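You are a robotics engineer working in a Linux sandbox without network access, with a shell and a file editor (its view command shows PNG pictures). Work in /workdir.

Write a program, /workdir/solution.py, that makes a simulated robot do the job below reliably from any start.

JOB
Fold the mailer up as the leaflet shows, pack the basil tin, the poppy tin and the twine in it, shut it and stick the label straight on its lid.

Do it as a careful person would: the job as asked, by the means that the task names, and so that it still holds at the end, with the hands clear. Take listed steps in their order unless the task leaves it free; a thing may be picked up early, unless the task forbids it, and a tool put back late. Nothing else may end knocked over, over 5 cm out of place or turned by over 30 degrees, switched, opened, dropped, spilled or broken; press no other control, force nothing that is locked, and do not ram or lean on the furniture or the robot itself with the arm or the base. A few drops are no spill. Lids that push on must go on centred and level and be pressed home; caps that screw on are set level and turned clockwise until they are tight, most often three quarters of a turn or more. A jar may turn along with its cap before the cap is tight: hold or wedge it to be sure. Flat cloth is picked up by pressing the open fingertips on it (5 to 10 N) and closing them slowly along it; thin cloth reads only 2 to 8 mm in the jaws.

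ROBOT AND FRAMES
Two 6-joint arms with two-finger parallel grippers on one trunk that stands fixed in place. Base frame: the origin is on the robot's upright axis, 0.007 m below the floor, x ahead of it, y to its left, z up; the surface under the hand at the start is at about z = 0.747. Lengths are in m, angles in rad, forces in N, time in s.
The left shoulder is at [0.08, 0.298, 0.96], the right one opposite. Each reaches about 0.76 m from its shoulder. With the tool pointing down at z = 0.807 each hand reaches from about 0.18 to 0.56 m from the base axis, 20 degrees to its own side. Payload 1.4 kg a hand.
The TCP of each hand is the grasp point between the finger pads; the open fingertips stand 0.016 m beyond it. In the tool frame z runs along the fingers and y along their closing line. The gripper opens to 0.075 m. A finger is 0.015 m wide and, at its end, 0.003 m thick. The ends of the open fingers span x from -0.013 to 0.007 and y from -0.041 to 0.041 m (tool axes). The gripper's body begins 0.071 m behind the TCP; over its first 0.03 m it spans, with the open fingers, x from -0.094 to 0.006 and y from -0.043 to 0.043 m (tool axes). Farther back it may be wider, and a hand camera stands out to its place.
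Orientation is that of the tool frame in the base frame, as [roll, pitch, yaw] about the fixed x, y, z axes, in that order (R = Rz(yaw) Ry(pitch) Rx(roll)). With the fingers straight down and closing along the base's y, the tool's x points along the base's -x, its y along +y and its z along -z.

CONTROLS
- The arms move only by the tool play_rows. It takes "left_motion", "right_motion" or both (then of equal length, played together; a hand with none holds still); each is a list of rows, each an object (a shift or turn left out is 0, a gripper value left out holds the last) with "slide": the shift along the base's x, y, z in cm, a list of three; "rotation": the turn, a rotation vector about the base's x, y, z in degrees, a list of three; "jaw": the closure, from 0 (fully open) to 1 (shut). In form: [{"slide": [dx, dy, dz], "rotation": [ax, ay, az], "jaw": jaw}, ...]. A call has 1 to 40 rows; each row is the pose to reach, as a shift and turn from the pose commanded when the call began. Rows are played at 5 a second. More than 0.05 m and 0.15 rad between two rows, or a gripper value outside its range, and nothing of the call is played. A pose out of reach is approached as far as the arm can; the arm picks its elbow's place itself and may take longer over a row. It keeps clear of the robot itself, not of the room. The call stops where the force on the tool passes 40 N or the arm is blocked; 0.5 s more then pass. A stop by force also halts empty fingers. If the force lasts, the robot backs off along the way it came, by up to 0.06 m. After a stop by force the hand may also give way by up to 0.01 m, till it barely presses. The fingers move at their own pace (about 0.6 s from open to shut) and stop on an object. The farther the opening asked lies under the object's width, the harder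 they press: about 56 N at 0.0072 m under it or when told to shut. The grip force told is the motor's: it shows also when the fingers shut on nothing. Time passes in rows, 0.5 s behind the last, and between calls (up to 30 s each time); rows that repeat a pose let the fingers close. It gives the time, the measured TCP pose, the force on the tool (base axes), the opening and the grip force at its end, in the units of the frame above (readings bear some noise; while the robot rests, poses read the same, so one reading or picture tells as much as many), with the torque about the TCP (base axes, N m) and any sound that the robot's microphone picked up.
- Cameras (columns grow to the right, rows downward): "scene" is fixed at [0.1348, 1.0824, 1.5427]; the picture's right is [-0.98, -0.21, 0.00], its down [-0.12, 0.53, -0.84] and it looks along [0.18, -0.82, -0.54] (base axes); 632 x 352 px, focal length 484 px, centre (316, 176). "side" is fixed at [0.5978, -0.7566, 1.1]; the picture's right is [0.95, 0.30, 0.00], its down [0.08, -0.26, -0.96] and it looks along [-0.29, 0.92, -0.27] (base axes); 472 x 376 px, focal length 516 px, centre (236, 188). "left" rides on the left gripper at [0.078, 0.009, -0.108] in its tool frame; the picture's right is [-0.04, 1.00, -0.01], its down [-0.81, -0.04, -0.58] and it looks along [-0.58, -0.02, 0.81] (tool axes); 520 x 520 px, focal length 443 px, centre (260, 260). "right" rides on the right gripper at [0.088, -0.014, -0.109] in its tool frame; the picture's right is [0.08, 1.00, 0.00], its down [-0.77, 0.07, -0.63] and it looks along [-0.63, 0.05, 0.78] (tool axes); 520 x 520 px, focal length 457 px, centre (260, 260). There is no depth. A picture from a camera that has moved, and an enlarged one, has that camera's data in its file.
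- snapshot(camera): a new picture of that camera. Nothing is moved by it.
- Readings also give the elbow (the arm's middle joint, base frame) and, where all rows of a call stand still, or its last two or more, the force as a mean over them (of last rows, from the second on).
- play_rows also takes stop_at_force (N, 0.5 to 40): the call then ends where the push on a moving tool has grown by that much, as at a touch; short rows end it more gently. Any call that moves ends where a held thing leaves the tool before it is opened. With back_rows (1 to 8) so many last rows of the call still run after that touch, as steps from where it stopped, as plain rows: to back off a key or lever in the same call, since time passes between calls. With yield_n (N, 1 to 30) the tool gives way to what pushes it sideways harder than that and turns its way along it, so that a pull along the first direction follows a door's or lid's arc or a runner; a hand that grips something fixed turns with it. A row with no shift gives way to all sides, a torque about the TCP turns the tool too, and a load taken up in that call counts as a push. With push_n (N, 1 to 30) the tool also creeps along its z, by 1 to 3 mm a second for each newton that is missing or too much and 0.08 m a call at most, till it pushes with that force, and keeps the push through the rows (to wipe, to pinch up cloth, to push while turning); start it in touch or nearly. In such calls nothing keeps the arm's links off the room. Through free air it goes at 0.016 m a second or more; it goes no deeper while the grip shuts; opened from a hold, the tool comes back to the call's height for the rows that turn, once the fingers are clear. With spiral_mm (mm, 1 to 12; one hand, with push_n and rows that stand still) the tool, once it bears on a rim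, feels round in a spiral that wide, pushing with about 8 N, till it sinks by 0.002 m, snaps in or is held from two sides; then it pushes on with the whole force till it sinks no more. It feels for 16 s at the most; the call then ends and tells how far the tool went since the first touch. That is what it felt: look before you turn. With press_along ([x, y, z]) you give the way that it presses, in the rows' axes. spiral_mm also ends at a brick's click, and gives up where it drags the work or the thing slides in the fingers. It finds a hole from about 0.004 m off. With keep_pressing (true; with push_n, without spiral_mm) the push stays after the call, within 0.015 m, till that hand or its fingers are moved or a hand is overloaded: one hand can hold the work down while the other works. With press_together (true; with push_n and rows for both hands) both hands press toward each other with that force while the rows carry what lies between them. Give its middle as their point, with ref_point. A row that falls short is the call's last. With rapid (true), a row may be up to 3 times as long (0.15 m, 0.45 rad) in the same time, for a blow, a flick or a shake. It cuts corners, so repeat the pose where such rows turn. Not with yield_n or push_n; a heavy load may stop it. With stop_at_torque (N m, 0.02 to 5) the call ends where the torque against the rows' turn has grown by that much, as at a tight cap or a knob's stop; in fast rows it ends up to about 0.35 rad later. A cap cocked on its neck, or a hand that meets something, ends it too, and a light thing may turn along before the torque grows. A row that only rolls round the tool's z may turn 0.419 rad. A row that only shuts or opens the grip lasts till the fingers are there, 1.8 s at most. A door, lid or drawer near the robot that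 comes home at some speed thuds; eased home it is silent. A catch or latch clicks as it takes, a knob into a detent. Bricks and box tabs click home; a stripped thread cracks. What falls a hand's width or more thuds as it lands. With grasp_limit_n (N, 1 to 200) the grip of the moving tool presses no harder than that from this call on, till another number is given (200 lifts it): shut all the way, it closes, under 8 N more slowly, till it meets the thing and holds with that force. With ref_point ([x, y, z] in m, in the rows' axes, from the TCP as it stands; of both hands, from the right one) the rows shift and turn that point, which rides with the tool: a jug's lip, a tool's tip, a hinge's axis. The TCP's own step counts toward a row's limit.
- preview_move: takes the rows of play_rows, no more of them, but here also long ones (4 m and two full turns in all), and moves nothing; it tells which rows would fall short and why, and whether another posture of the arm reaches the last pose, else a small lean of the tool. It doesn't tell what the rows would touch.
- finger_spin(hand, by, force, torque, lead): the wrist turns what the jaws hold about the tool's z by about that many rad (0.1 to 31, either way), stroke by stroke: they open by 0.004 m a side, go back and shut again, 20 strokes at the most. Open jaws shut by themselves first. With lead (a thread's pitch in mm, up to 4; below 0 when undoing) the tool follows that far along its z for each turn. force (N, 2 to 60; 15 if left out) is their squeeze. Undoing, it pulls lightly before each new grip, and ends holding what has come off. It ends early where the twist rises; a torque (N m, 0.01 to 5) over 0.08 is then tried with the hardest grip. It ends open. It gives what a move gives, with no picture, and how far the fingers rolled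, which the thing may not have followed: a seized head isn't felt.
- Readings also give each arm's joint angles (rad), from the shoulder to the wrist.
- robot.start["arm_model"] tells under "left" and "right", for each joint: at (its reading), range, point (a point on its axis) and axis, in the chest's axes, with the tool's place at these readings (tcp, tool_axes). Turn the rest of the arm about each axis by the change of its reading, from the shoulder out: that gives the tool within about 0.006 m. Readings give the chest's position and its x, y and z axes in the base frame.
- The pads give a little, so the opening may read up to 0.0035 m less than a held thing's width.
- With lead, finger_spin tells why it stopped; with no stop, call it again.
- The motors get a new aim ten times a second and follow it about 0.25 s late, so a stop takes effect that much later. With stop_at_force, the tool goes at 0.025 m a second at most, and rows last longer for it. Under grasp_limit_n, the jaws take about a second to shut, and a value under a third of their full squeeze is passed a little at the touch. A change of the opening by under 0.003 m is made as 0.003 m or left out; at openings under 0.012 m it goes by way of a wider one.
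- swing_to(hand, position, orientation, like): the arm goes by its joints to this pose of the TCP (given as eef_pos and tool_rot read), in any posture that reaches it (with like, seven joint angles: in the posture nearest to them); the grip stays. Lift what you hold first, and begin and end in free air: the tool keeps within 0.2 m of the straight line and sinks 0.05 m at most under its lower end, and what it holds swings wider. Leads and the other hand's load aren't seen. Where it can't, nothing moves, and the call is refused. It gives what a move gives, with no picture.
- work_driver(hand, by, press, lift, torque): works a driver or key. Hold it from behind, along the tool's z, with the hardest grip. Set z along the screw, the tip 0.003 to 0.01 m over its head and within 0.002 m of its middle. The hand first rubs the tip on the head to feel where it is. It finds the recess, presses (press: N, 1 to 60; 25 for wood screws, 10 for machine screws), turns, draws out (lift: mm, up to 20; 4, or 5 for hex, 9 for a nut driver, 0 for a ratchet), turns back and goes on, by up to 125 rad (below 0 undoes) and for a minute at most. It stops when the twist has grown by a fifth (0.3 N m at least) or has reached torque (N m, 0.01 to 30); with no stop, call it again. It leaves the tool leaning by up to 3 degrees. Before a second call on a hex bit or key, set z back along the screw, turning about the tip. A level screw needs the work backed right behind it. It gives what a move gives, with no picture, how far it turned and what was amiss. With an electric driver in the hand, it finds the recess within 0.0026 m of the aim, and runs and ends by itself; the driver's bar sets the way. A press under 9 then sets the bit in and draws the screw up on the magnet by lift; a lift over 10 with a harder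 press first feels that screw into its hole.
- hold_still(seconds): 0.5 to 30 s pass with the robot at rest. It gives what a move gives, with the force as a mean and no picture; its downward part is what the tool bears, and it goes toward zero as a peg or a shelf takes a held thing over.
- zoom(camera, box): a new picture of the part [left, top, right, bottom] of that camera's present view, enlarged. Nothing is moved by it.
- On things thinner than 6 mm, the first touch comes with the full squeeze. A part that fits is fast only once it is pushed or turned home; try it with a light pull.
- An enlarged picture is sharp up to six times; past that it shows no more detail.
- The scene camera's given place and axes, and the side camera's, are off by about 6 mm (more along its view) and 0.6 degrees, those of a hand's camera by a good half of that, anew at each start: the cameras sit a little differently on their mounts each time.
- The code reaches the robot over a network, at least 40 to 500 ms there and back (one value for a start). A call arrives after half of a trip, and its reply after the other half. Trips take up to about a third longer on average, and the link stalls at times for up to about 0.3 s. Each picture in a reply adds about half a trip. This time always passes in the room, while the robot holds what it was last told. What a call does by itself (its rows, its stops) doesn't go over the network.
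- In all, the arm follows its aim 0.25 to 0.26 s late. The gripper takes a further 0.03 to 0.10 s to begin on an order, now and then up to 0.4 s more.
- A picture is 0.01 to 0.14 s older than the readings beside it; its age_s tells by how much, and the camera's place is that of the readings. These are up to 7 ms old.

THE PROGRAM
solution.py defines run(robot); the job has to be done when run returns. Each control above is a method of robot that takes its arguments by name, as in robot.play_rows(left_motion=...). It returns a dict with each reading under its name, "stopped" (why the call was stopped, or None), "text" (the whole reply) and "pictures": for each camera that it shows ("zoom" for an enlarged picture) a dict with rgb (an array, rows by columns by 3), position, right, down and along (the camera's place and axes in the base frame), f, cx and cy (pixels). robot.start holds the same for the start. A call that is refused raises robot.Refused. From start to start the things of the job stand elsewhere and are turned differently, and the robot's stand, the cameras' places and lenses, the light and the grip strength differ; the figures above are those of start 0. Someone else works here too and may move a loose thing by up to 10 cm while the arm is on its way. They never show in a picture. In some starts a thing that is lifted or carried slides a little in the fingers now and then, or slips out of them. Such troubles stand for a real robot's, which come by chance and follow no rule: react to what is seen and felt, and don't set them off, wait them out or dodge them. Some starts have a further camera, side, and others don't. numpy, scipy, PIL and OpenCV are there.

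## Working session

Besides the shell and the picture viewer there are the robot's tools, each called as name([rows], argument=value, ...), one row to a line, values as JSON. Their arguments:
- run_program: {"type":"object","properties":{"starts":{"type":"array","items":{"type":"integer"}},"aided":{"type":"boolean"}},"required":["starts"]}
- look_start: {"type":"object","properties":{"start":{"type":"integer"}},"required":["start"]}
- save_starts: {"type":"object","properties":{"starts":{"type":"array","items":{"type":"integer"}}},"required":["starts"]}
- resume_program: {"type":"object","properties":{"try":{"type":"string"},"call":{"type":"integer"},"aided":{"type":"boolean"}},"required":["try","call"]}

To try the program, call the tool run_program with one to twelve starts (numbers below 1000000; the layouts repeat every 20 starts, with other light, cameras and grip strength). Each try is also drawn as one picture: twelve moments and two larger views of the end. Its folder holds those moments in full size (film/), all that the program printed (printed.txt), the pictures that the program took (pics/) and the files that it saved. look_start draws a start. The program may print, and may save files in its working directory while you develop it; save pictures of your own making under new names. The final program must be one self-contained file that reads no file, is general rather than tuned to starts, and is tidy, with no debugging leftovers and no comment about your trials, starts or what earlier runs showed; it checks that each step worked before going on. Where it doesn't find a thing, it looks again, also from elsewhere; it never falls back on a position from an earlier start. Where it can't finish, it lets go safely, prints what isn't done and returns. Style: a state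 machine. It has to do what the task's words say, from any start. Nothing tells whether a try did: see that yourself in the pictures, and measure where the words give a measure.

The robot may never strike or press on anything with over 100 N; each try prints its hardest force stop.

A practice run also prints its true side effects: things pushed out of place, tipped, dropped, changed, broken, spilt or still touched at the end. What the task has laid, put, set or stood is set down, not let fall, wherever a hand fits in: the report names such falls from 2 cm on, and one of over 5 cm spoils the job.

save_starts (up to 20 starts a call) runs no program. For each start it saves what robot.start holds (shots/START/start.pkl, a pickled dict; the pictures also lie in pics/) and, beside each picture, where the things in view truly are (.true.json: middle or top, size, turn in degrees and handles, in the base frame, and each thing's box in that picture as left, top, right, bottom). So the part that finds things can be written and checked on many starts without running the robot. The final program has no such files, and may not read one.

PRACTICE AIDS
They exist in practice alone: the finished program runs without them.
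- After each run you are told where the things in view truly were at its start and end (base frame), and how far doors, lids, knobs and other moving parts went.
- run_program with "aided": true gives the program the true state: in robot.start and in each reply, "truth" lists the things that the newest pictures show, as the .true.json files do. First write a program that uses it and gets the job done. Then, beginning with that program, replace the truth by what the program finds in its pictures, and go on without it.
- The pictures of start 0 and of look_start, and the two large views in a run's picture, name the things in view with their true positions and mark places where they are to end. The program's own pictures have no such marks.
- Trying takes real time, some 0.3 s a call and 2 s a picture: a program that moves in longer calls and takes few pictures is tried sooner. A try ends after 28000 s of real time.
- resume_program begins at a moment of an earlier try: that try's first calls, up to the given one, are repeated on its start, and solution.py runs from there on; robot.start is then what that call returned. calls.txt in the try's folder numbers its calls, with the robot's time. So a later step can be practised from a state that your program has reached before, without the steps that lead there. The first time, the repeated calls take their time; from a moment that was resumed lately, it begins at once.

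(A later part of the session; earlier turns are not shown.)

```bash
cd /workdir && cat runs/038_start11/printed.txt | cut -c1-170| head -20; cat runs/041_start11/printed.txt | cut -c1-170| head -30;  cat runs/048_start11/printed.txt | cut -c1-170| head -30
```

```text
F 15 f0.5 short -1 [105] d [-0. -0.  0.] -0.1  F=8 | l[18 51 -2]F[ 5  1 24] r[-92 -28   8]F[-10  -3   3]
F 40 f4.1 short 5 [107] d [-0. -0. -0.] 0.0  F=29 | l[18 51 -2]F[ 6  2 26] r[-87 -28  27]F[-7  1 -3]
F 70 f5.3 short 13 [109] d [ 2. -1. -0.] 0.9  F=52 | l[18 51 -2]F[ 6  1 24] r[-72 -29  44]F[-11  -2   2]
F 100 f7.0 short -5 [111] d [ 2. -1. -0.] 0.9  F=105 | l[18 51 -2]F[ 6  1 24] r[-30 -29  52]F[-7 -2  2]
F 125 f6.2 short -3 [113] d [ 1. -1.  0.] 0.9  F=130 | l[18 51 -3]F[ 4  1 24] r[-13 -29  43]F[-6 -1  5]
F 140 f5.3 short 3 [115] d [ 1. -1.  0.] 0.9  F=139 LFE=-8 RFE=-8 | l[19 51 -2]F[ 4  1 25] r[ -8 -29  39]F[-7 -2  8]
F 152 f6.7 short 8 [117] d [ 1. -1.  0.] 0.9  F=144 LFE=-20 RFE=-20 | l[19 51 -2]F[ 4  2 25] r[ -5 -29  35]F[-8 -3 12]
F 70 f0.0 short -10 [119] d [ 2. -1. -0.] 0.9  F=69 RFE=-8 LFE=-8 | l[22 53 -2]F[ 0  0 26] r[-49 -29  48]F[ 3  3 -2]
survey [122] d [ 2. -1. -0.] 0.9   | l[27 48 86]F[ 0  0 -2] r[-64 -36  87]F[ 0 -1 -2]
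survey [127] d [18. -2.  0.] 1.2   | l[ -9 189  92]F[ 0  0 -2] r[ -15 -186   92]F[ 0 -1 -2]
SAVED front call 127 t 240.4
RW 15 f2.0 short 2 [135] d [ 0. -0.  0.] 0.1  RW=14 | l[128  49   4]F[-2  6 22] r[ 166 -122   14]F[-5 -8  0]
RW 38 f2.5 short 1 [137] d [ 0. -0.  0.] 0.0  RW=37 | l[128  49   4]F[-1  5 19] r[ 166 -113   28]F[-5 -9  3]
landed [144] d [ 0. -0. -0.] 0.0  RW=15 | l[-13  30   1]F[ 1  0 24] r[ 155 -138   34]F[ 3 -4  6]
under [146] d [ 0. -0. -0.] 0.0  RW=22 B=4 | l[-10  26   3]F[ 0  4 25] r[161 -66  35]F[ 4 -4 -1]
B 25 f2.1 short 10 [148] d [ 0. -0. -0.] 0.1  L=6 B=16 | l[-12  29   1]F[-1 -1 24] r[145 -64  48]F[ 6  0 -5]
B 50 f3.9 short 2 [150] d [ 0. -0. -0.] 0.3  RW=17 B=43 | l[-11  29   2]F[-3  0 25] r[114 -68  81]F[ 4 -1 -4]
B 78 f4.1 short -5 [152] d [ 0.  0. -0.] 0.3  B=74 | l[-9 28  3]F[-3 -1 26] r[ 64 -71  99]F[ 5 -1 -3]
B 35 f0.0 short -1 [154] d [ 0. -0. -0.] 0.3  L=1 B=34 | l[-13  30   2]F[-1 -1 24] r[129 -62  68]F[-5  1  2]
hooked [156] d [ 1.  0. -0.] 0.3  RW=31 | l[-13  29   2]F[-1 -2 23] r[136 -81  29]F[ 3 -3 -2]
B 60 f1.3 short 0 [161] d [-5. 10. 10.] 0.3 tilt[6] RW=26 LO=3 B=50 | l[  2 181  -8]F[-3 -1 26] r[109 -87  62]F[ 5 -2 -1]
B 90 f2.4 short 7 [163] d [-7. 10. 17.] -0.2 tilt[8] LI=2 LT=2 RW=16 LBE=-3 B=74 | l[  3 181 -14]F[-1  0 26] r[ 75 -88  70]F[ 7  0 -2]
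B 115 f3.9 short -6 [165] d [-9.  7. -0.] -1.0  LI=0 LT=-0 LO=0 LBE=-1 | l[  3 183   3]F[ 0  1 27] r[ 32 -88  74]F[ 6 -2 -2]
B 132 f2.7 short -4 [167] d [-9.  7. -0.] -1.0   | l[  1 184   2]F[ 1  0 25] r[ 12 -87  64]F[ 5 -2  0]
B 142 f1.9 short -0 [169] d [-9.  7.  0.] -1.0  RBE=-2 | l[  0 183   2]F[ 1  1 26] r[  4 -88  57]F[ 2 -3  4]
B 143 f1.9 short 1 [171] d [-9.  7.  0.] -1.0   | l[  0 183   2]F[ 1  0 25] r[  4 -88  57]F[ 2 -2  4]
B 75 f0.0 short 0 [173] d [-9.  7. -0.] -1.0   | l[ -2 184   1]F[ 2 -2 26] r[ 96 -81  87]F[-5  1  2]
survey [176] d [-9.  7.  0.] -0.9   | l[ 11 182  86]F[ 0 -1 -2] r[ 102 -175   86]F[-3  1  1]
SAVED back call 176 t 335.9
survey [232] d [ 0. -0. -0.] -0.0  LFE=84 LBE=82 | l[-18 171  61]F[-1 -1 -3] r[ -4 -43   5]F[-1 -3 23]
F 101 f2.1 short 6 [235] d [-0. -0.  0.] 0.0  F=92 | l[-58  78  37]F[-6  0  2] r[ -6 -45   4]F[ 0 -1 22]
F 102 f3.2 short 6 [237] d [-0. -0.  0.] 0.0   | l[-57  78  37]F[-7  0  1] r[ -6 -45   4]F[ 1  0 22]
F 70 f0.0 short -0 [239] d [-0.  0.  0.] 0.0  F=82 | l[-73  79  35]F[ 2 -1 -1] r[ -3 -42   5]F[-1 -1 23]
survey [241] d [-0. -0.  0.] -0.0   | l[-89  92  97]F[ 0  1 -2] r[ -3 -42   5]F[-2 -2 22]
SAVED ears call 241 t 477.2
  [243] ['the right forearm leant on something, up to 7 N']
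B 90 f0.5 short 34 [244] d [-0.  0.  0.] 0.2  Fl=2 B=79 | l[ 81  52 188]F[11 -2 -1] r[ -3 -42   6]F[ 1 -3 27]
  [245] ['the right forearm leant on something, up to 7 N']
  [246] ['the right forearm leant on something, up to 11 N']
lid [247] d [-1.  0.  0.] 0.6  Fl=17 B=74 L=4 | l[ 89  41 161]F[ 6  3 10] r[ -3 -42   5]F[ 0 -2 26]
  [248] ['right hand out of reach, approached as far as the arm can: row 3 (row 3: the arm would meet the other arm; short by 0.01 m and 0.035 rad)', 'the right forearm l
survey [249] d [-1.  0.  0.] 0.6   | l[ 89  41 161]F[ 7  2 10] r[ -4 -41   6]F[ 0  0 11]
SAVED clamped call 249 t 493.2
  [250] ['the right forearm leant on something, up to 6 N', 'stops so far: 1, the hardest at 40 N', 'stopped in row 19 (right hand): the force on the tool passed its limi
TROUBLE a move ended early: stopped in row 19 (right hand): the force on the tool passed its limit at 40 N (the readings are from after the stop); the commanded pose is n
survey [251] d [ -9. -12.  12.] 0.6 tilt[4] RT=4 RI=2 RO=-5 Fl=3 RFE=58 RBE=68 L=1 B=83 | l[ 63  39 171]F[ 3 -2  1] r[  -6 -156   -5]F[ 0 -3  3]
```

```bash
cd /workdir && ls && ls src exp tools old old/v2 old/v2/exp && wc -l src/* exp/* && cat mk dry last
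```

```text
__pycache__
dry
exp
last
mk
old
pics
runs
shots
solution.py
src
start0
tools
v
exp:
dev.py
lib.py

old:
exp1
v2

old/v2:
exp
src

old/v2/exp:
dev.py
e1.py
e10.py
e11.py
e12.py
e13.py
e14.py
e15.py
e2.py
e3.py
e4.py
e5.py
e6.py
e7.py
e8.py
e9.py
lib.py

src:
a_kin.py
b_model.py
c_vision.py
d_arm.py
e_site.py
f_job.py
g_fold.py

tools:
att.py
calfit.py
lay.py
layouts.py
lens.py
load.py
mont.py
plot.py
probe.py
util.py
  152 src/a_kin.py
   96 src/b_model.py
  174 src/c_vision.py
  288 src/d_arm.py
  134 src/e_site.py
   55 src/f_job.py
  307 src/g_fold.py
  156 exp/dev.py
    0 exp/lib.py
 1362 total
#!/bin/bash
cd /workdir; cat src/*.py exp/dev.py exp/lib.py exp/$1.py > solution.py; python3 -m py_compile solution.py; date
#!/bin/bash
# dry eN [x y yaw]: kinematic check of an experiment
cd /workdir; ./mk $1; python3 - <<P
import sys; sys.argv=['x']
exec(open('solution.py').read())
class N: pass
job=dry(restore(N(),STATE)); job.folds={n:getattr(job,'folds',{}).get(n,0) for n in PANELS}; DRY=True
if "$2": job.mailer=pose((${2:-0},${3:-0},job.mailer[2,3]),rot(Z,${4:-0}))
steps(job); print('calls',job.robot.n,'time',round(job.robot.t))
P
#!/bin/bash
# last COLS WIDTH [sed line selection e.g. '2p;5,7p'] [pattern] [run]: montage of a run's pictures
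cd /workdir; R=${5:-$(ls -d runs/* | tail -1)}
python3 tools/mont.py v/a.png $1 $2 $(ls $R/pics/*.png | grep -v /000_ | grep -E "${4:-zoom}" | sed -n "${3:-p}")
```

```bash
cd /workdir && cat src/a_kin.py src/b_model.py
```

```text
import re
from collections import Counter
from enum import Enum
from functools import lru_cache
from itertools import product

import cv2
import numpy as np
from scipy.spatial import cKDTree
from scipy.spatial.distance import cdist
from scipy.spatial.transform import Rotation

X, Y, Z = np.eye(3)


# ---------------------------------------------------------------- geometry

def vec(*values):
    return np.array(values, float)


def unit(v):
    return v / np.linalg.norm(v, axis=-1, keepdims=True)


def rotvec(v):
    """Rotation matrix of a rotation vector in rad."""
    return cv2.Rodrigues(np.asarray(v, float))[0]


def rot(axis, degrees):
    return rotvec(np.radians(degrees) * np.asarray(axis))


def rot_log(R):
    return Rotation.from_matrix(R).as_rotvec()


def pose(p=(0, 0, 0), R=np.eye(3)):
    T = np.eye(4)
    T[:3, :3], T[:3, 3] = R, p
    return T


def inv(T):
    return pose(-T[:3, :3].T @ T[:3, 3], T[:3, :3].T)


def apply(T, points):
    return np.asarray(points, float) @ T[:3, :3].T + T[:3, 3]


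def yaw_of(T):
    return np.degrees(np.arctan2(T[1, 0], T[0, 0]))


def nudge(v):
    """Small pose from a shift (mm) and a rotation vector (rad)."""
    return pose(v[:3], rotvec(v[3:6]))


def hinge(point, axis, degrees):
    R = rot(axis, degrees)
    return pose(point - R @ point, R)


def blend(A, B, t):
    turn = rot_log(A[:3, :3].T @ B[:3, :3])
    return pose(A[:3, 3] + t * (B[:3, 3] - A[:3, 3]), A[:3, :3] @ rotvec(t * turn))


def apart(A, B):
    """Distance (mm) and angle (rad) between two poses."""
    return np.linalg.norm(A[:3, 3] - B[:3, 3]), np.linalg.norm(rot_log(A[:3, :3].T @ B[:3, :3]))


# -------------------------------------------------------------- kinematics

class Chain:
    """Kinematics of one arm. Joints: yaw, shoulder, elbow, wrist pitch, wrist swing, roll."""

    OFFSET, UPPER, FORE, CRANK, WRIST = 20.0, 264.0, 252.24, 0.2402, 74.0
    TCP = vec(44.0, 0.0, 166.3)
    MASSES = vec(0, 1.47, 0.98, 0.47, 0.4, 0.7)
    USED = [0, 1, 3, 4, 5, 6]
    ZERO = vec(0, 0, 0, 0, np.pi / 2, 0)

    def __init__(self, model, chest):
        mirror = np.sign(model["axis"][0][2])
        self.signs = vec(mirror, 1, 1, 1, mirror, mirror)
        self.base = 1000 * (vec(*model["point"][0][:2], model["point"][1][2]) + chest)
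        ends = np.array([self.joints(end) for end in np.array(model["range"]).T])
        self.low, self.high = ends.min(0), ends.max(0)
        self.low[2] = self.CRANK + 0.15

    def joints(self, reading):
        return (np.asarray(reading)[self.USED] - self.ZERO) * self.signs

    def frames(self, q):
        """Tool pose, and a point on each joint's axis with that axis."""
        heading = rotvec(q[0] * Z)
        out, across = heading[:, 0], heading[:, 1]

        def link(length, angle):
            return length * (np.sin(angle) * out + np.cos(angle) * Z)

        shoulder = self.base + self.OFFSET * out
        elbow = shoulder + link(self.UPPER, q[1])
        wrist = elbow + link(self.FORE, q[1] + q[2] - self.CRANK)
        centre = wrist + link(self.WRIST, q[1:4].sum())
        pitched = heading @ rotvec(q[1:4].sum() * Y)
        R = pitched @ rotvec(q[4] * X) @ rotvec(q[5] * Z)
        points = np.array([self.base, shoulder, elbow, wrist, centre, centre])
        axes = np.array([Z, across, across, across, pitched[:, 0], R[:, 2]])
        return pose(centre + R @ self.TCP, R), points, axes

    def forward(self, q):
        return self.frames(q)[0]

    def jacobian(self, q):
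        T, points, axes = self.frames(q)
        return np.vstack([np.cross(axes, T[:3, 3] - points).T, axes.T])

    def load(self, q):
        """Rough torque (N m) that the arm's own weight puts on each joint."""
        T, points, axes = self.frames(q)
        centres = np.vstack([points[0], (points[1:4] + points[2:5]) / 2, points[4], points[4] + 80 * T[:3, 2]])
        levers = np.einsum("jk,jkc->jc", np.triu(np.tile(self.MASSES, (6, 1))), centres - points[:, None])
        return np.sum(np.cross(levers, -0.00981 * Z) * axes, 1)

    def inverse(self, T):
        """Elbow-up joint angles of a tool pose, or None where it is too far or too near."""
        centre = T[:3, 3] - T[:3, :3] @ self.TCP - self.base
        yaw = np.arctan2(centre[1], centre[0])
        R = rotvec(-yaw * Z) @ T[:3, :3]
        pitch = np.arctan2(R[0, 2], R[2, 2]) % (2 * np.pi)
        swing, roll = -np.arcsin(np.clip(R[1, 2], -1, 1)), np.arctan2(R[1, 0], R[1, 1])
        out = np.hypot(*centre[:2]) - self.OFFSET - self.WRIST * np.sin(pitch)
        up = centre[2] - self.WRIST * np.cos(pitch)
        cosine = (out ** 2 + up ** 2 - self.UPPER ** 2 - self.FORE ** 2) / (2 * self.UPPER * self.FORE)
        if abs(cosine) > 1:
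            return None
        bend = np.arccos(cosine)
        shoulder = np.arctan2(out, up) - np.arctan2(self.FORE * np.sin(bend), self.UPPER + self.FORE * cosine)
        elbow = bend + self.CRANK
        return vec(yaw, shoulder, elbow, pitch - shoulder - elbow, swing, roll)

    def margin(self, q):
        """How far (rad) the nearest joint stays from its stop."""
        return min((q - self.low).min(), (self.high - q).min())


# ------------------------------------------------------- the mailer's shape
# Mailer frame: origin in the middle of the floor panel, x toward the lid, y to the left; mm.

CARD = 3.0


def mirrored(half):
    return half + [(x, -y) for x, y in half[::-1] if y]


def mailer_panels():
    """Each panel's parent, a point and the axis of its crease, and its outline in the flat blank."""
    panels = {
        "floor": (None, None, None, mirrored([(-54, 103.3), (54, 103.3)])),
        "front": ("floor", -54 * X, Y, mirrored([(-97.7, 0), (-99.2, 5.5), (-103.2, 9.5), (-108.7, 11),
                                                  (-108.7, 101.6), (-54, 101.6)])),
        "back": ("floor", 54 * X, -Y, mirrored([(54, 101.6), (109.5, 101.6)])),
        "lid": ("back", 108.8 * X, -Y, mirrored([(109.5, 93.6), (214.5, 93.6)])),
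        "flap": ("lid", 213 * X, -Y, mirrored([(214.5, 88.4), (241.5, 88.4), (249.9, 86.7), (257.1, 82),
                                               (261.8, 74.8), (263.5, 66.4)])),
    }
    ear = [(57.3, 101.6), (57.3, 146.3), (62.3, 151.3), (90.8, 151.3), (105.2, 126.5), (106.8, 101.6)]
    wing = [(111.8, 93.6), (113.2, 100), (117.5, 108.5), (124, 116.5), (133, 124), (144, 131.8), (156.3, 139.3),
            (191.7, 139.3), (207.8, 93.6)]
    for side, s in (("left", 1), ("right", -1)):
        for name, parent, crease, outline in (
                ("front ear", "front", 100, [(-x, y) for x, y in ear]),
                ("back ear", "back", 100, ear),
                ("outer", "floor", 103.3, [(-55.5, 103.3), (-55.5, 159.8), (55.5, 159.8), (55.5, 103.3)]),
                ("top", side + " outer", 158.3, [(-51.5, 159.8), (-51.5, 165.1), (51.5, 165.1), (51.5, 159.8)]),
                ("inner", side + " top", 165.1, [(-51.5, 165.1), (-48.8, 219.3), (48.8, 219.3), (51.5, 165.1)]),
                ("wing", "lid", 92.3, wing)):
            panels[f"{side} {name}"] = (parent, s * crease * Y, s * X, [(x, s * y) for x, y in outline])
    return panels


PANELS = mailer_panels()


def panel_poses(folds):
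    """Pose of each panel in the mailer frame, from the fold angles in degrees."""
    poses = {}
    for name, (parent, point, axis, _) in PANELS.items():
        poses[name] = poses[parent] @ hinge(point, axis, folds.get(name, 0)) if parent else np.eye(4)
    return poses


def within(outline, points):
    """Which of the points lie inside the polygon."""
    x, y = points[..., 0], points[..., 1]
    inside = np.zeros(x.shape, bool)
    for (x0, y0), (x1, y1) in zip(outline, np.roll(outline, -1, 0)):
        if y0 != y1:
            inside ^= ((y0 > y) != (y1 > y)) & (x < x0 + (y - y0) * (x1 - x0) / (y1 - y0))
    return inside


def rim(outline, step):
    """Points along a polygon, with their outward normals."""
    points, normals = [], []
    corners = np.c_[np.array(outline, float), np.zeros(len(outline))]
    for a, b in zip(corners, np.roll(corners, -1, 0)):
        count = max(1, round(np.linalg.norm(b - a) / step))
        normal = unit(np.cross(b - a, Z))
        if within(outline, (a + b) / 2 + 0.1 * normal):
            normal = -normal
        points += [a + (b - a) * (k + 0.5) / count for k in range(count)]
        normals += [normal] * count
    return np.array(points), np.array(normals)


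def cut_edges(step):
    """Points along the blank's cut edges, their outward normals and their panels."""
    parts = []
    for name, panel in PANELS.items():
        points, normals = rim(panel[3], step)
        joined = np.any([within(other[3], points + reach * normals)
                         for other in PANELS.values() for reach in (0.5, 3)], axis=0)
        parts.append((points[~joined], normals[~joined], np.full((~joined).sum(), name)))
    return [np.concatenate(column) for column in zip(*parts)]



def surface(outline, step):
    """Points that cover a polygon."""
    low, high = np.min(outline, 0), np.max(outline, 0)
    grid = np.array([(x, y, 0) for x, y in product(*map(np.arange, low + step / 2, high, (step, step)))])
    return np.vstack([grid[within(outline, grid)], rim(outline, step)[0]])


SURFACES = {name: surface(panel[3], 6) for name, panel in PANELS.items()}


def card_points(mailer, folds):
    return np.vstack([apply(mailer @ T, SURFACES[name]) for name, T in panel_poses(folds).items()])
```

```bash
cd /workdir && cat src/c_vision.py src/d_arm.py
```

```text
# ------------------------------------------------------------------ vision

class Picture:
    def __init__(self, data, card_green=0.3):
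        self.card_green = card_green
        self.rgb = np.asarray(data["rgb"], np.uint8)
        axes = Rotation.from_matrix(np.array([data["right"], data["down"], data["along"]]).T).as_matrix()
        self.told = pose(1000 * np.asarray(data["position"]), axes)
        self.pose = self.told
        self.f, self.centre = data["f"], vec(data["cx"], data["cy"]) - 0.5
        self.size = vec(*self.rgb.shape[1::-1])

    def project(self, points, camera=None):
        local = apply(inv(self.pose if camera is None else camera), points)
        return self.centre + self.f * local[..., :2] / np.maximum(local[..., 2:], 5.0)

    def rays(self, pixels):
        flat = (np.asarray(pixels, float) - self.centre) / self.f
        return np.concatenate([flat, np.ones_like(flat[..., :1])], -1) @ self.pose[:3, :3].T

    def on_level(self, pixels, height):
        rays = self.rays(pixels)
        return self.pose[:3, 3] + rays * (height - self.pose[2, 3]) / np.minimum(rays[..., 2:], -1e-3)

    def holds(self, pixels, border=2):
        return np.all((pixels > border) & (pixels < self.size - 1 - border), axis=-1)

    def smooth(self, sigma):
        return cv2.GaussianBlur(self.rgb.astype(np.float32), (0, 0), sigma)


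def sample(image, pixels):
    """Interpolated values of an image on a two-dimensional array of pixels."""
    pixels = np.clip(pixels, -1e4, 1e4).astype(np.float32)
    return cv2.remap(image, pixels[..., 0], pixels[..., 1], cv2.INTER_LINEAR, borderMode=cv2.BORDER_REPLICATE)


def greenness(rgb):
    return np.log((rgb[..., 1] + 8) / (rgb[..., 0] + 8))


def card_mask(picture):
    green = greenness(picture.smooth(1.2)) > picture.card_green - 0.19
    return cv2.morphologyEx(green.astype(np.uint8), cv2.MORPH_OPEN, np.ones((3, 3), np.uint8))


def peak_offsets(scores, index):
    """Sub-sample place of the given peak in each row."""
    index = np.clip(index, 1, scores.shape[1] - 2)
    a, b, c = (scores[np.arange(len(index)), index + k] for k in (-1, 0, 1))
    return index + np.clip(0.5 * (a - c) / np.minimum(a - 2 * b + c, -1e-6), -1, 1)


def card_outline(picture):
    """Pixels where card borders on the lighter table, with the outward normals."""
    mask = card_mask(picture)
    contours = [c[:, 0].astype(float) for c in cv2.findContours(mask, cv2.RETR_EXTERNAL, cv2.CHAIN_APPROX_NONE)[0]
                if cv2.contourArea(c) > 150]
    if not contours:
        return np.zeros((0, 2)), np.zeros((0, 2))
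    along = np.concatenate([np.roll(c, -4, 0) - np.roll(c, 4, 0) for c in contours])[::3]
    pixels = np.concatenate(contours)[::3]
    normals = unit(along[:, ::-1] * (-1, 1) + 1e-9)
    steps = np.arange(-4, 10.1, 0.5)
    red = sample(picture.smooth(0.7)[..., 0], pixels[:, None] + steps[:, None] * normals[:, None])
    rise = np.gradient(red, axis=1)
    best = rise[:, :-5].argmax(1)
    found = pixels + normals * (steps[0] + 0.5 * peak_offsets(rise, best))[:, None]
    lighter = red[np.arange(len(best)), best + 5] > 1.3 * red[:, :3].mean(1) + 10
    keep = lighter & picture.holds(pixels, 5) & picture.holds(found, 4)
    return found[keep], normals[keep]


BLANK_RIM = cut_edges(1.0)


def match_blank(picture, outline, camera, reach):
    """Pairs outline pixels with points of the flat blank; the camera's pose is in the mailer frame."""
    pixels, normals = outline
    points, outward, _ = BLANK_RIM
    facing = np.sum((camera[:3, 3] - points) * outward, 1) > 0
    points = points + np.where(facing, -CARD / 2, CARD / 2)[:, None] * Z
    at = picture.project(points, camera)
    along = picture.project(points + np.cross(Z, outward), camera) - at
    across = unit(along[:, ::-1] * (-1, 1) + 1e-9)
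    gap, index = cKDTree(np.c_[at, 1.5 * reach * across]).query(np.c_[pixels, 1.5 * reach * normals])
    keep = gap < reach
    return points[index[keep]], pixels[keep], across[index[keep]]


def gauss_newton(misfit, x, spread, rounds, soft=1.0):
    """Robust least squares with a prior of the given spread about zero. Gives the values and their covariance."""
    x = np.array(x, float)
    for _ in range(rounds):
        r = misfit(x)
        J = np.array([(misfit(x + 1e-3 * step) - r) / 1e-3 for step in np.diag(spread)]).T
        weighted = J.T / (1 + (r / soft) ** 2)
        information = weighted @ J + np.eye(len(x))
        x -= spread * np.linalg.solve(information, weighted @ r + x / spread)
    return x, np.linalg.inv(information) * np.outer(spread, spread)


def sight_blank(picture, guess, shift=15.0, turn=0.06):
    """The camera's pose in the mailer frame and the matches that bear it out, from a picture of the flat blank."""
    outline = card_outline(picture)
    if len(outline[0]) < 30:
        return None
    x, spread = np.zeros(6), np.repeat([shift, turn], 3)
    for reach in (90, 70, 50, 35, 25, 15, 10, 6, 4):
        points, pixels, normals = match_blank(picture, outline, guess @ nudge(x), reach)
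        if len(points) < 30:
            return None
        x, covariance = gauss_newton(
            lambda v: np.sum((picture.project(points, guess @ nudge(v)) - pixels) * normals, 1) / (reach / 4),
            x, spread, 2, 0.7)
    return guess @ nudge(x), covariance, (points, pixels, normals), len(points) / len(outline[0])


def on_blank(points):
    return np.any([within(panel[3], points) for panel in PANELS.values()], axis=0)


def card_green_at(picture, mailer):
    """How green this camera shows the card, from where the flat blank is expected."""
    grid = np.stack(np.meshgrid(np.arange(-100, 260, 6.0), np.arange(-210, 210, 6.0), 0.0), -1).reshape(-1, 3)
    pixels = picture.project(apply(mailer, grid[on_blank(grid)]))
    pixels = pixels[picture.holds(pixels)]
    return np.percentile(sample(greenness(picture.smooth(1.5)), pixels[None]), 75) if len(pixels) else 0.3


def find_blank(picture, height):
    """Rough pose of the flat blank on the table, and how well it matches (0 to 1)."""
    cell = 5.0
    ys, xs = np.meshgrid(np.arange(-800, 800, cell), np.arange(-150, 1100, cell))
    pixels = picture.project(np.stack([xs, ys, np.full_like(xs, height)], -1))
    green = sample(greenness(picture.smooth(1.0)), pixels)
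    v, u = np.meshgrid(*[np.arange(-290, 291, cell)] * 2)
    best = (-1.0, None)
    for yaw in range(-48, 49, 3):
        shape = on_blank(np.stack([u, v, 0 * u], -1) @ rot(Z, yaw))
        around = cv2.dilate(shape.astype(np.uint8), np.ones((11, 11), np.uint8)).astype(bool)
        kernel = (shape / shape.sum() - (around & ~shape) / (around & ~shape).sum()).astype(np.float32)
        _, score, _, (column, row) = cv2.minMaxLoc(cv2.matchTemplate(green, kernel, cv2.TM_CCORR))
        if score > best[0]:
            best = (score, pose((xs[row, 0] + 290, ys[0, column] + 290, height), rot(Z, yaw)))
    return best[1], best[0]


def finger_edges(picture, mount, gap):
    """Points on the fingers' outer edges and ends (tip frame), the pixels where they show, and the normals there."""
    points, outward = [], []
    for s in (1, -1):
        for z in np.r_[-3:-26:-2, -31:-56:-3]:
            points.append((6.5, s * (gap / 2 + np.interp(-z, (0, 27.3, 69), (1.6, 6.45, 23.7))), z))
            outward.append((0, s, 0.18 if z > -27 else 0.41))
        points += [(6.5, s * (gap / 2 + 0.6), 0)] * 3
        outward += [(0, 0, 1)] * 3
    points, outward = np.array(points), np.array(outward)
    at = picture.project(points, mount)
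    along = picture.project(points + np.cross(X, outward), mount) - at
    normals = unit(along[:, ::-1] * (-1, 1))
    green = picture.smooth(0.8)[..., 1]
    shifts = np.stack(np.meshgrid(*[np.arange(-28, 29.0)] * 2), -1).reshape(-1, 1, 2)
    for finger in np.split(np.arange(len(at)), 2 if gap > 10 else 1):
        rise = np.log(sample(green, at[finger] + shifts + 2 * normals[finger]) + 8) - np.log(
            sample(green, at[finger] + shifts - 2 * normals[finger]) + 8)
        at[finger] += shifts[np.tanh(rise / 0.4).sum(1).argmax()]
    steps = np.arange(-4, 4.1, 0.5)
    rise = np.gradient(sample(green, at[:, None] + steps[:, None] * normals[:, None]), axis=1)
    found = at + normals * (steps[0] + 0.5 * peak_offsets(rise, rise.argmax(1)))[:, None]
    keep = (rise.max(1) > 2) & picture.holds(found, 6)
    return points[keep], found[keep], normals[keep]


# -------------------------------------------------------------------- arms

OPEN = 75.0
TIP = pose(16 * Z)


class Trouble(Exception):
    """A step did not work."""


def pointing(fingers, camera):
    """Hand orientation from the way the fingers point and the side on which the camera stands out."""
    z = unit(np.asarray(fingers, float))
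    y = unit(np.cross(z, camera))
    return np.array([np.cross(y, z), y, z]).T


@lru_cache(None)
def hand_shape(gap):
    """Balls (x, y, z, radius) that outline a hand, in the frame of its fingertips."""
    balls = []
    for back in (0, 8, 15, 22, 32, 42, 50, 57, 69):
        reach = np.interp(back, (0, 22, 42, 57), (7, 29, 55, 94))
        thick = np.interp(back, (0, 27, 69), (1.6, 6.5, 23.7))
        balls += [(x, s * (gap / 2 + y), -back, 0) for x in np.linspace(6.5, -reach, 2 + back // 12)
                  for y in (0, thick) for s in (1, -1)]
    balls += [(x, y, -92, 12) for x in np.linspace(-82, -6, 5) for y in np.linspace(-31, 31, 4)]
    balls += [(-44, 0, z, 33) for z in (-125, -150)] + [(-44, 0, -182, 42)]
    return np.array(balls + [(x, 0, -124, 8) for x in (10, 30, 50)] + [(85, 0, -124, 25)])


class Arm:
    """One arm: what it was told, what it reads, and where its fingertips truly are."""

    # Errors of the readings: base pose, joint zeros, sag per torque, joint scale, camera mount, lens.
    BASE, ZERO, SAG, SCALE, MOUNT, LENS = (slice(6 * k, 6 * k + 6) for k in range(6))
    SPREAD = np.r_[15, 15, 15, 0.015, 0.015, 0.02, 0.01, 0.02, 0.02, 0.05, 0.03, 0.06,
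                   1e-6, 0.001, 0.001, 0.01, 0.008, 1e-6, [0.005] * 6, 3, 3, 3, [0.005] * 3, 0.008, 0.004, 0.004]
    PLAY = vec(3.5, 2.0, 1.2, 1.1, 2.2, 1.3) / 1000
    STIFFNESS = vec(80, 80, 80, 10, 10, 10)
    MIDDLE = vec(0, 0.8, 1.5, 0.6, 0, 0)

    def __init__(self, side, start):
        self.side, self.sign = side, 1 if side == "left" else -1
        self.chain = Chain(start["arm_model"][side], np.array(start["chest position"]))
        self.errors = np.zeros(len(self.SPREAD))
        self.friction, self.bias = vec(6.5, 27, 16, 18, 17, 15) / 1000, vec(0, -4.5, -1.5, 0, 0, 0) / 1000
        self.aim = self.read_pose(start)
        self.way, self.gap_aim = np.zeros(6), 1000 * start[side + "_finger_gap"]
        self.push, self.turned, self.carrying = np.zeros(3), None, []
        self.mount, self.sights, self.fingers = None, [], []
        self.update(start)
        self.goal = self.tip

    def read_pose(self, reply):
        turn = Rotation.from_euler("xyz", reply[self.side + "_tool_rot"]).as_matrix()
        return pose(1000 * np.array(reply[self.side + "_eef_pos"]), turn)

    def update(self, reply):
        self.read = self.read_pose(reply)
        self.q = self.chain.joints(reply[self.side + "_joint angles"])
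        finer, aimed = self.chain.inverse(self.read), self.chain.inverse(self.aim)
        if finer is not None and np.abs(finer - self.q).max() < 0.01:
            self.q = finer
        self.lag = np.zeros(6) if aimed is None else aimed - self.q
        self.slack = np.clip((self.lag - self.bias) / self.friction, -1, 1)
        self.gap = 1000 * reply[self.side + "_finger_gap"]
        self.force = np.array(reply[self.side + "_ft_force"])

    def joint_errors(self, q, slack, errors):
        return (errors[self.ZERO] + errors[self.SAG] * self.chain.load(q) + errors[self.SCALE] * (q - self.MIDDLE)
                - self.PLAY * slack)

    def tip_at(self, q, slack, errors):
        true = self.chain.forward(q + self.joint_errors(q, slack, errors))
        return self.base_error(errors) @ true @ TIP

    def base_error(self, errors):
        return pose(self.chain.base) @ nudge(errors[self.BASE]) @ pose(-self.chain.base)

    @property
    def tip(self):
        return self.tip_at(self.q, self.slack, self.errors)

    def joints_for(self, tip):
        """The readings at which the fingertips truly stand at this pose."""
        true = self.chain.inverse(inv(self.base_error(self.errors)) @ tip @ inv(TIP))
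        if true is None:
            return None
        return true - self.joint_errors(true - self.errors[self.ZERO], 0, self.errors)

    def margin(self, tip):
        q = self.joints_for(tip)
        return -1.0 if q is None else self.chain.margin(q)

    def balls(self, q, gap):
        """Middles and radii of balls that outline the hand, what it carries and the forearm."""
        (*_, elbow, wrist, centre, _), (*_, pitch, swing, _) = self.chain.frames(q)[1:]
        hand = np.vstack([hand_shape(round(self.gap if self.carrying else gap)), *self.carrying])
        links = np.vstack([np.linspace(wrist, elbow, 7), centre - 45 * swing, centre - 74 * swing, wrist + 10 * pitch, wrist - 10 * pitch])
        return (np.vstack([apply(self.tip_at(q, 0, self.errors), hand[:, :3]), apply(self.base_error(self.errors), links)]),
                np.r_[hand[:, 3], 42, [36] * 6, 38, 38, 40, 40])

    def drag(self, q):
        """How far each moving joint trails its aim."""
        return self.friction + vec(0, 0.002 * (abs(self.chain.load(q)[1]) - 9), 0, 0, 0, 0)

    def levers(self, q):
        J = self.chain.jacobian(q)
        return J[:3] + np.cross(J[3:].T, TIP[2, 3] * J[3:, 5]).T

    def bend(self, q):
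        """Matrix of how far (rad) the joints yield to a newton on the fingertips."""
        return (self.levers(q) / self.STIFFNESS).T / 1000

    def lead(self, q, way, push):
        """The aim that brings the joints to q against their friction and play, with the fingertips pushing."""
        return q + way * (self.drag(q) + self.PLAY) + self.bias + self.bend(q) @ push

    def give(self):
        """Matrix of how far (mm) the fingertips yield to a newton."""
        return self.levers(self.q) @ self.bend(self.q)

    def short(self):
        """What is left (mm) of the way to the goal."""
        return (self.goal - self.tip)[:3, 3]

    def place_camera(self, picture):
        """Corrects a picture's pose and lens by what is known of this arm's errors."""
        self.mount = inv(self.read @ TIP) @ picture.told
        picture.pose = self.tip @ self.mount @ nudge(self.errors[self.MOUNT])
        self.lens = picture.f, picture.centre
        zoom, *shift = self.errors[self.LENS]
        picture.f, picture.centre = picture.f * (1 + zoom), picture.centre + picture.f * np.array(shift)

    def pixel_misfit(self, matches, camera, errors):
        points, pixels, normals = matches
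        local, (zoom, *shift), (f, centre) = apply(inv(camera), points), errors[self.LENS], self.lens
        return np.sum((centre + f * ((1 + zoom) * local[:, :2] / local[:, 2:] + shift) - pixels) * normals, 1)

    def add_sight(self, matches, camera):
        """Keeps matches between known points and pixels, allowing for a little unmodelled error at each pose."""
        matches = [column[::len(column) // 100 + 1] for column in matches]
        r = self.pixel_misfit(matches, camera, self.errors)
        J = np.array([self.pixel_misfit(matches, camera @ nudge(v), self.errors) - r
                      for v in np.diag(np.repeat([0.5, 0.0015], 3))]).T
        noise = np.diag(0.7 ** 2 + 2 * r ** 2) + J @ J.T
        self.sights.append((self.q, self.slack, matches, np.linalg.inv(np.linalg.cholesky(noise))))

    def calibrate(self):
        def misfit(errors):
            mount = self.mount @ nudge(errors[self.MOUNT])
            return np.concatenate(
                [self.pixel_misfit(matches, mount, errors) for matches in self.fingers]
                + [white @ self.pixel_misfit(matches, self.tip_at(q, slack, errors) @ mount, errors)
                   for q, slack, matches, white in self.sights])

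        self.errors, _ = gauss_newton(misfit, self.errors, self.SPREAD, 2, 50)
        self.errors, _ = gauss_newton(misfit, self.errors, self.SPREAD, 1, 3)
        self.goal = self.tip


class Body:
    """Both arms and the cameras."""

    def __init__(self, robot):
        self.robot = robot
        self.left, self.right = self.arms = Arm("left", robot.start), Arm("right", robot.start)
        self.card_green = {"left": 0.3, "right": 0.3, "scene": 0.3}
        self.scene_error = np.eye(4)
        self.scene_view = Picture(robot.snapshot(camera="scene")["pictures"]["scene"])
        self.heard = ""

    def note(self, reply):
        for arm in self.arms:
            arm.update(reply)
        self.heard += " ".join(re.findall("heard:.*", reply["text"]))
        self.reply = reply

    def play(self, aims, **options):
        """Plays lists of (joint aim, gap), one for each arm that moves, as rows."""
        steps = [{arm: (arm.chain.forward(np.clip(q, arm.chain.low + 0.01, arm.chain.high - 0.01)), gap)
                  for arm, (q, gap) in zip(aims, step)} for step in zip(*aims.values())]
        while steps:
            rows = [{arm: (arm.aim, arm.gap_aim) for arm in aims}]
            for ends in steps:
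                last = rows[-1]
                parts = 1 + int(max(max(np.divide(apart(last[arm][0], ends[arm][0]), (49, 0.147))) for arm in aims))
                rows += [{arm: (blend(last[arm][0], end, (k + 1) / parts), gap) for arm, (end, gap) in ends.items()}
                         for k in range(parts)]
            chunk, steps = rows[1:41], rows[41:]
            motions = {arm.side + "_motion": [
                {"slide": ((T[:3, 3] - arm.aim[:3, 3]) / 10).tolist(),
                 "rotation": np.degrees(rot_log(T[:3, :3] @ arm.aim[:3, :3].T)).tolist(),
                 "jaw": float(np.clip(1 - gap / OPEN, 0, 1))} for T, gap in (row[arm] for row in chunk)] for arm in aims}
            reply = self.robot.play_rows(**motions, **options)
            ended = reply["stopped"] or re.search(rf"would meet|out of reach[^(]*\b{len(chunk)}\b", reply["text"])
            for arm in aims:
                arm.aim, arm.gap_aim = (arm.read_pose(reply), chunk[-1][arm][1]) if ended else chunk[-1][arm]
            self.note(reply)
            if ended:
                self.regain()
            slipped = re.search(r"row (\d+).*left the tool", reply["text"])
            if slipped and not any(arm.carrying for arm in aims):
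                steps = rows[int(slipped[1]) + 1:] or (rows[-1:] if len(chunk) > 1 else [])
            elif ended:
                for arm in aims:
                    arm.goal, arm.push, arm.turned = arm.tip, np.zeros(3), None
                raise Trouble(f"a move ended early: {reply['stopped'] or 'out of reach'}")

    def regain(self):
        """After a call that ended early the commanded poses are unknown; a swing to a given pose settles each."""
        for arm in self.arms:
            try:
                self.note(self.robot.swing_to(hand=arm.side, position=(arm.aim[:3, 3] / 1000).tolist(),
                                              orientation=Rotation.from_matrix(arm.aim[:3, :3]).as_euler("xyz").tolist()))
            except self.robot.Refused as e:
                print('regain refused', e)
                arm.aim = arm.read

    def move(self, paths, speed=60.0, **options):
        """Moves one or both arms in step. A waypoint gives any of: fingertip pose, gap, force to push with."""
        aims = {arm: [] for arm in paths}
        last = {arm: [arm.gap_aim, arm.push, arm.goal] for arm in paths}
        turned = {arm: arm.q - arm.PLAY * arm.slack if arm.turned is None else arm.turned for arm in paths}
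        ways = {arm: arm.way for arm in paths}
        for step in zip(*paths.values()):
            ends, count = {arm: list(last[arm]) for arm in paths}, 1
            for arm, waypoint in zip(paths, step):
                for part in waypoint if isinstance(waypoint, tuple) else [waypoint]:
                    ends[arm][np.ndim(part)] = part
                (gap0, push0, T0), (gap, push, T) = last[arm], ends[arm]
                change = (*apart(T0, T), abs(gap - gap0), np.linalg.norm(push - push0))
                count = max(count, 1 + int(max(change / vec(speed / 5, min(0.13, speed / 500), 20, speed / 20))))
            for arm in paths:
                (gap0, push0, T0), (gap, push, T) = last[arm], ends[arm]
                for t in np.arange(1, count + 1) / count:
                    q = arm.joints_for(blend(T0, T, t))
                    if q is None or arm.chain.margin(q) < -0.12:
                        raise Trouble(f"the {arm.side} arm can't reach {T[:3, 3].round()} {q}")
                    moved = np.abs(q - turned[arm]) > 0.002
                    ways[arm] = np.where(moved, np.sign(q - turned[arm]), ways[arm])
                    turned[arm] = np.where(moved, q, turned[arm])
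                    if T is T0:
                        strain = arm.bend(q) @ (push - push0)
                        ways[arm] = np.where(np.abs(strain) > arm.friction, np.sign(strain), ways[arm])
                    aims[arm].append((arm.lead(q, ways[arm], push0 + t * (push - push0)), gap0 + t * (gap - gap0)))
            last = ends
        for arm in paths:
            (_, arm.push, arm.goal), arm.way, arm.turned = last[arm], ways[arm], turned[arm]
        self.play(aims, **options)

    def settle(self, *arms, tolerance=1.2, tries=3):
        """Takes out what friction left of the last move; for hands in free air."""
        for _ in range(tries):
            aims = {}
            for arm in arms:
                if apart(arm.tip, arm.goal)[0] > tolerance:
                    q = arm.joints_for(arm.goal)
                    short = q - (arm.q - arm.PLAY * arm.slack)
                    back = short * arm.way < -0.003
                    arm.way = np.where(back, -arm.way, arm.way)
                    aims[arm] = [(np.where(back, arm.lead(q, arm.way, arm.push), arm.q + arm.lag + short), arm.gap_aim)] * 2
            if not aims:
                return
            self.play(aims)

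    def look(self, arm):
        data = self.robot.snapshot(camera=arm.side)["pictures"][arm.side]
        picture = Picture(data, self.card_green[arm.side])
        arm.place_camera(picture)
        return picture

    def overview(self, points=None):
        """A picture from the scene camera, enlarged about the given points."""
        self.scene_view.pose = self.scene_view.told @ self.scene_error
        if points is None:
            data = self.robot.snapshot(camera="scene")["pictures"]["scene"]
        else:
            pixels = self.scene_view.project(points)
            low = np.clip(pixels.min(0) - 4, 0, self.scene_view.size - 30)
            high = np.clip(pixels.max(0) + 4, low + 30, self.scene_view.size)
            data = self.robot.zoom(camera="scene", box=[int(v) for v in (*low, *high)])["pictures"]["zoom"]
        picture = Picture(data, self.card_green["scene"])
        picture.pose = picture.told @ self.scene_error
        return picture
```

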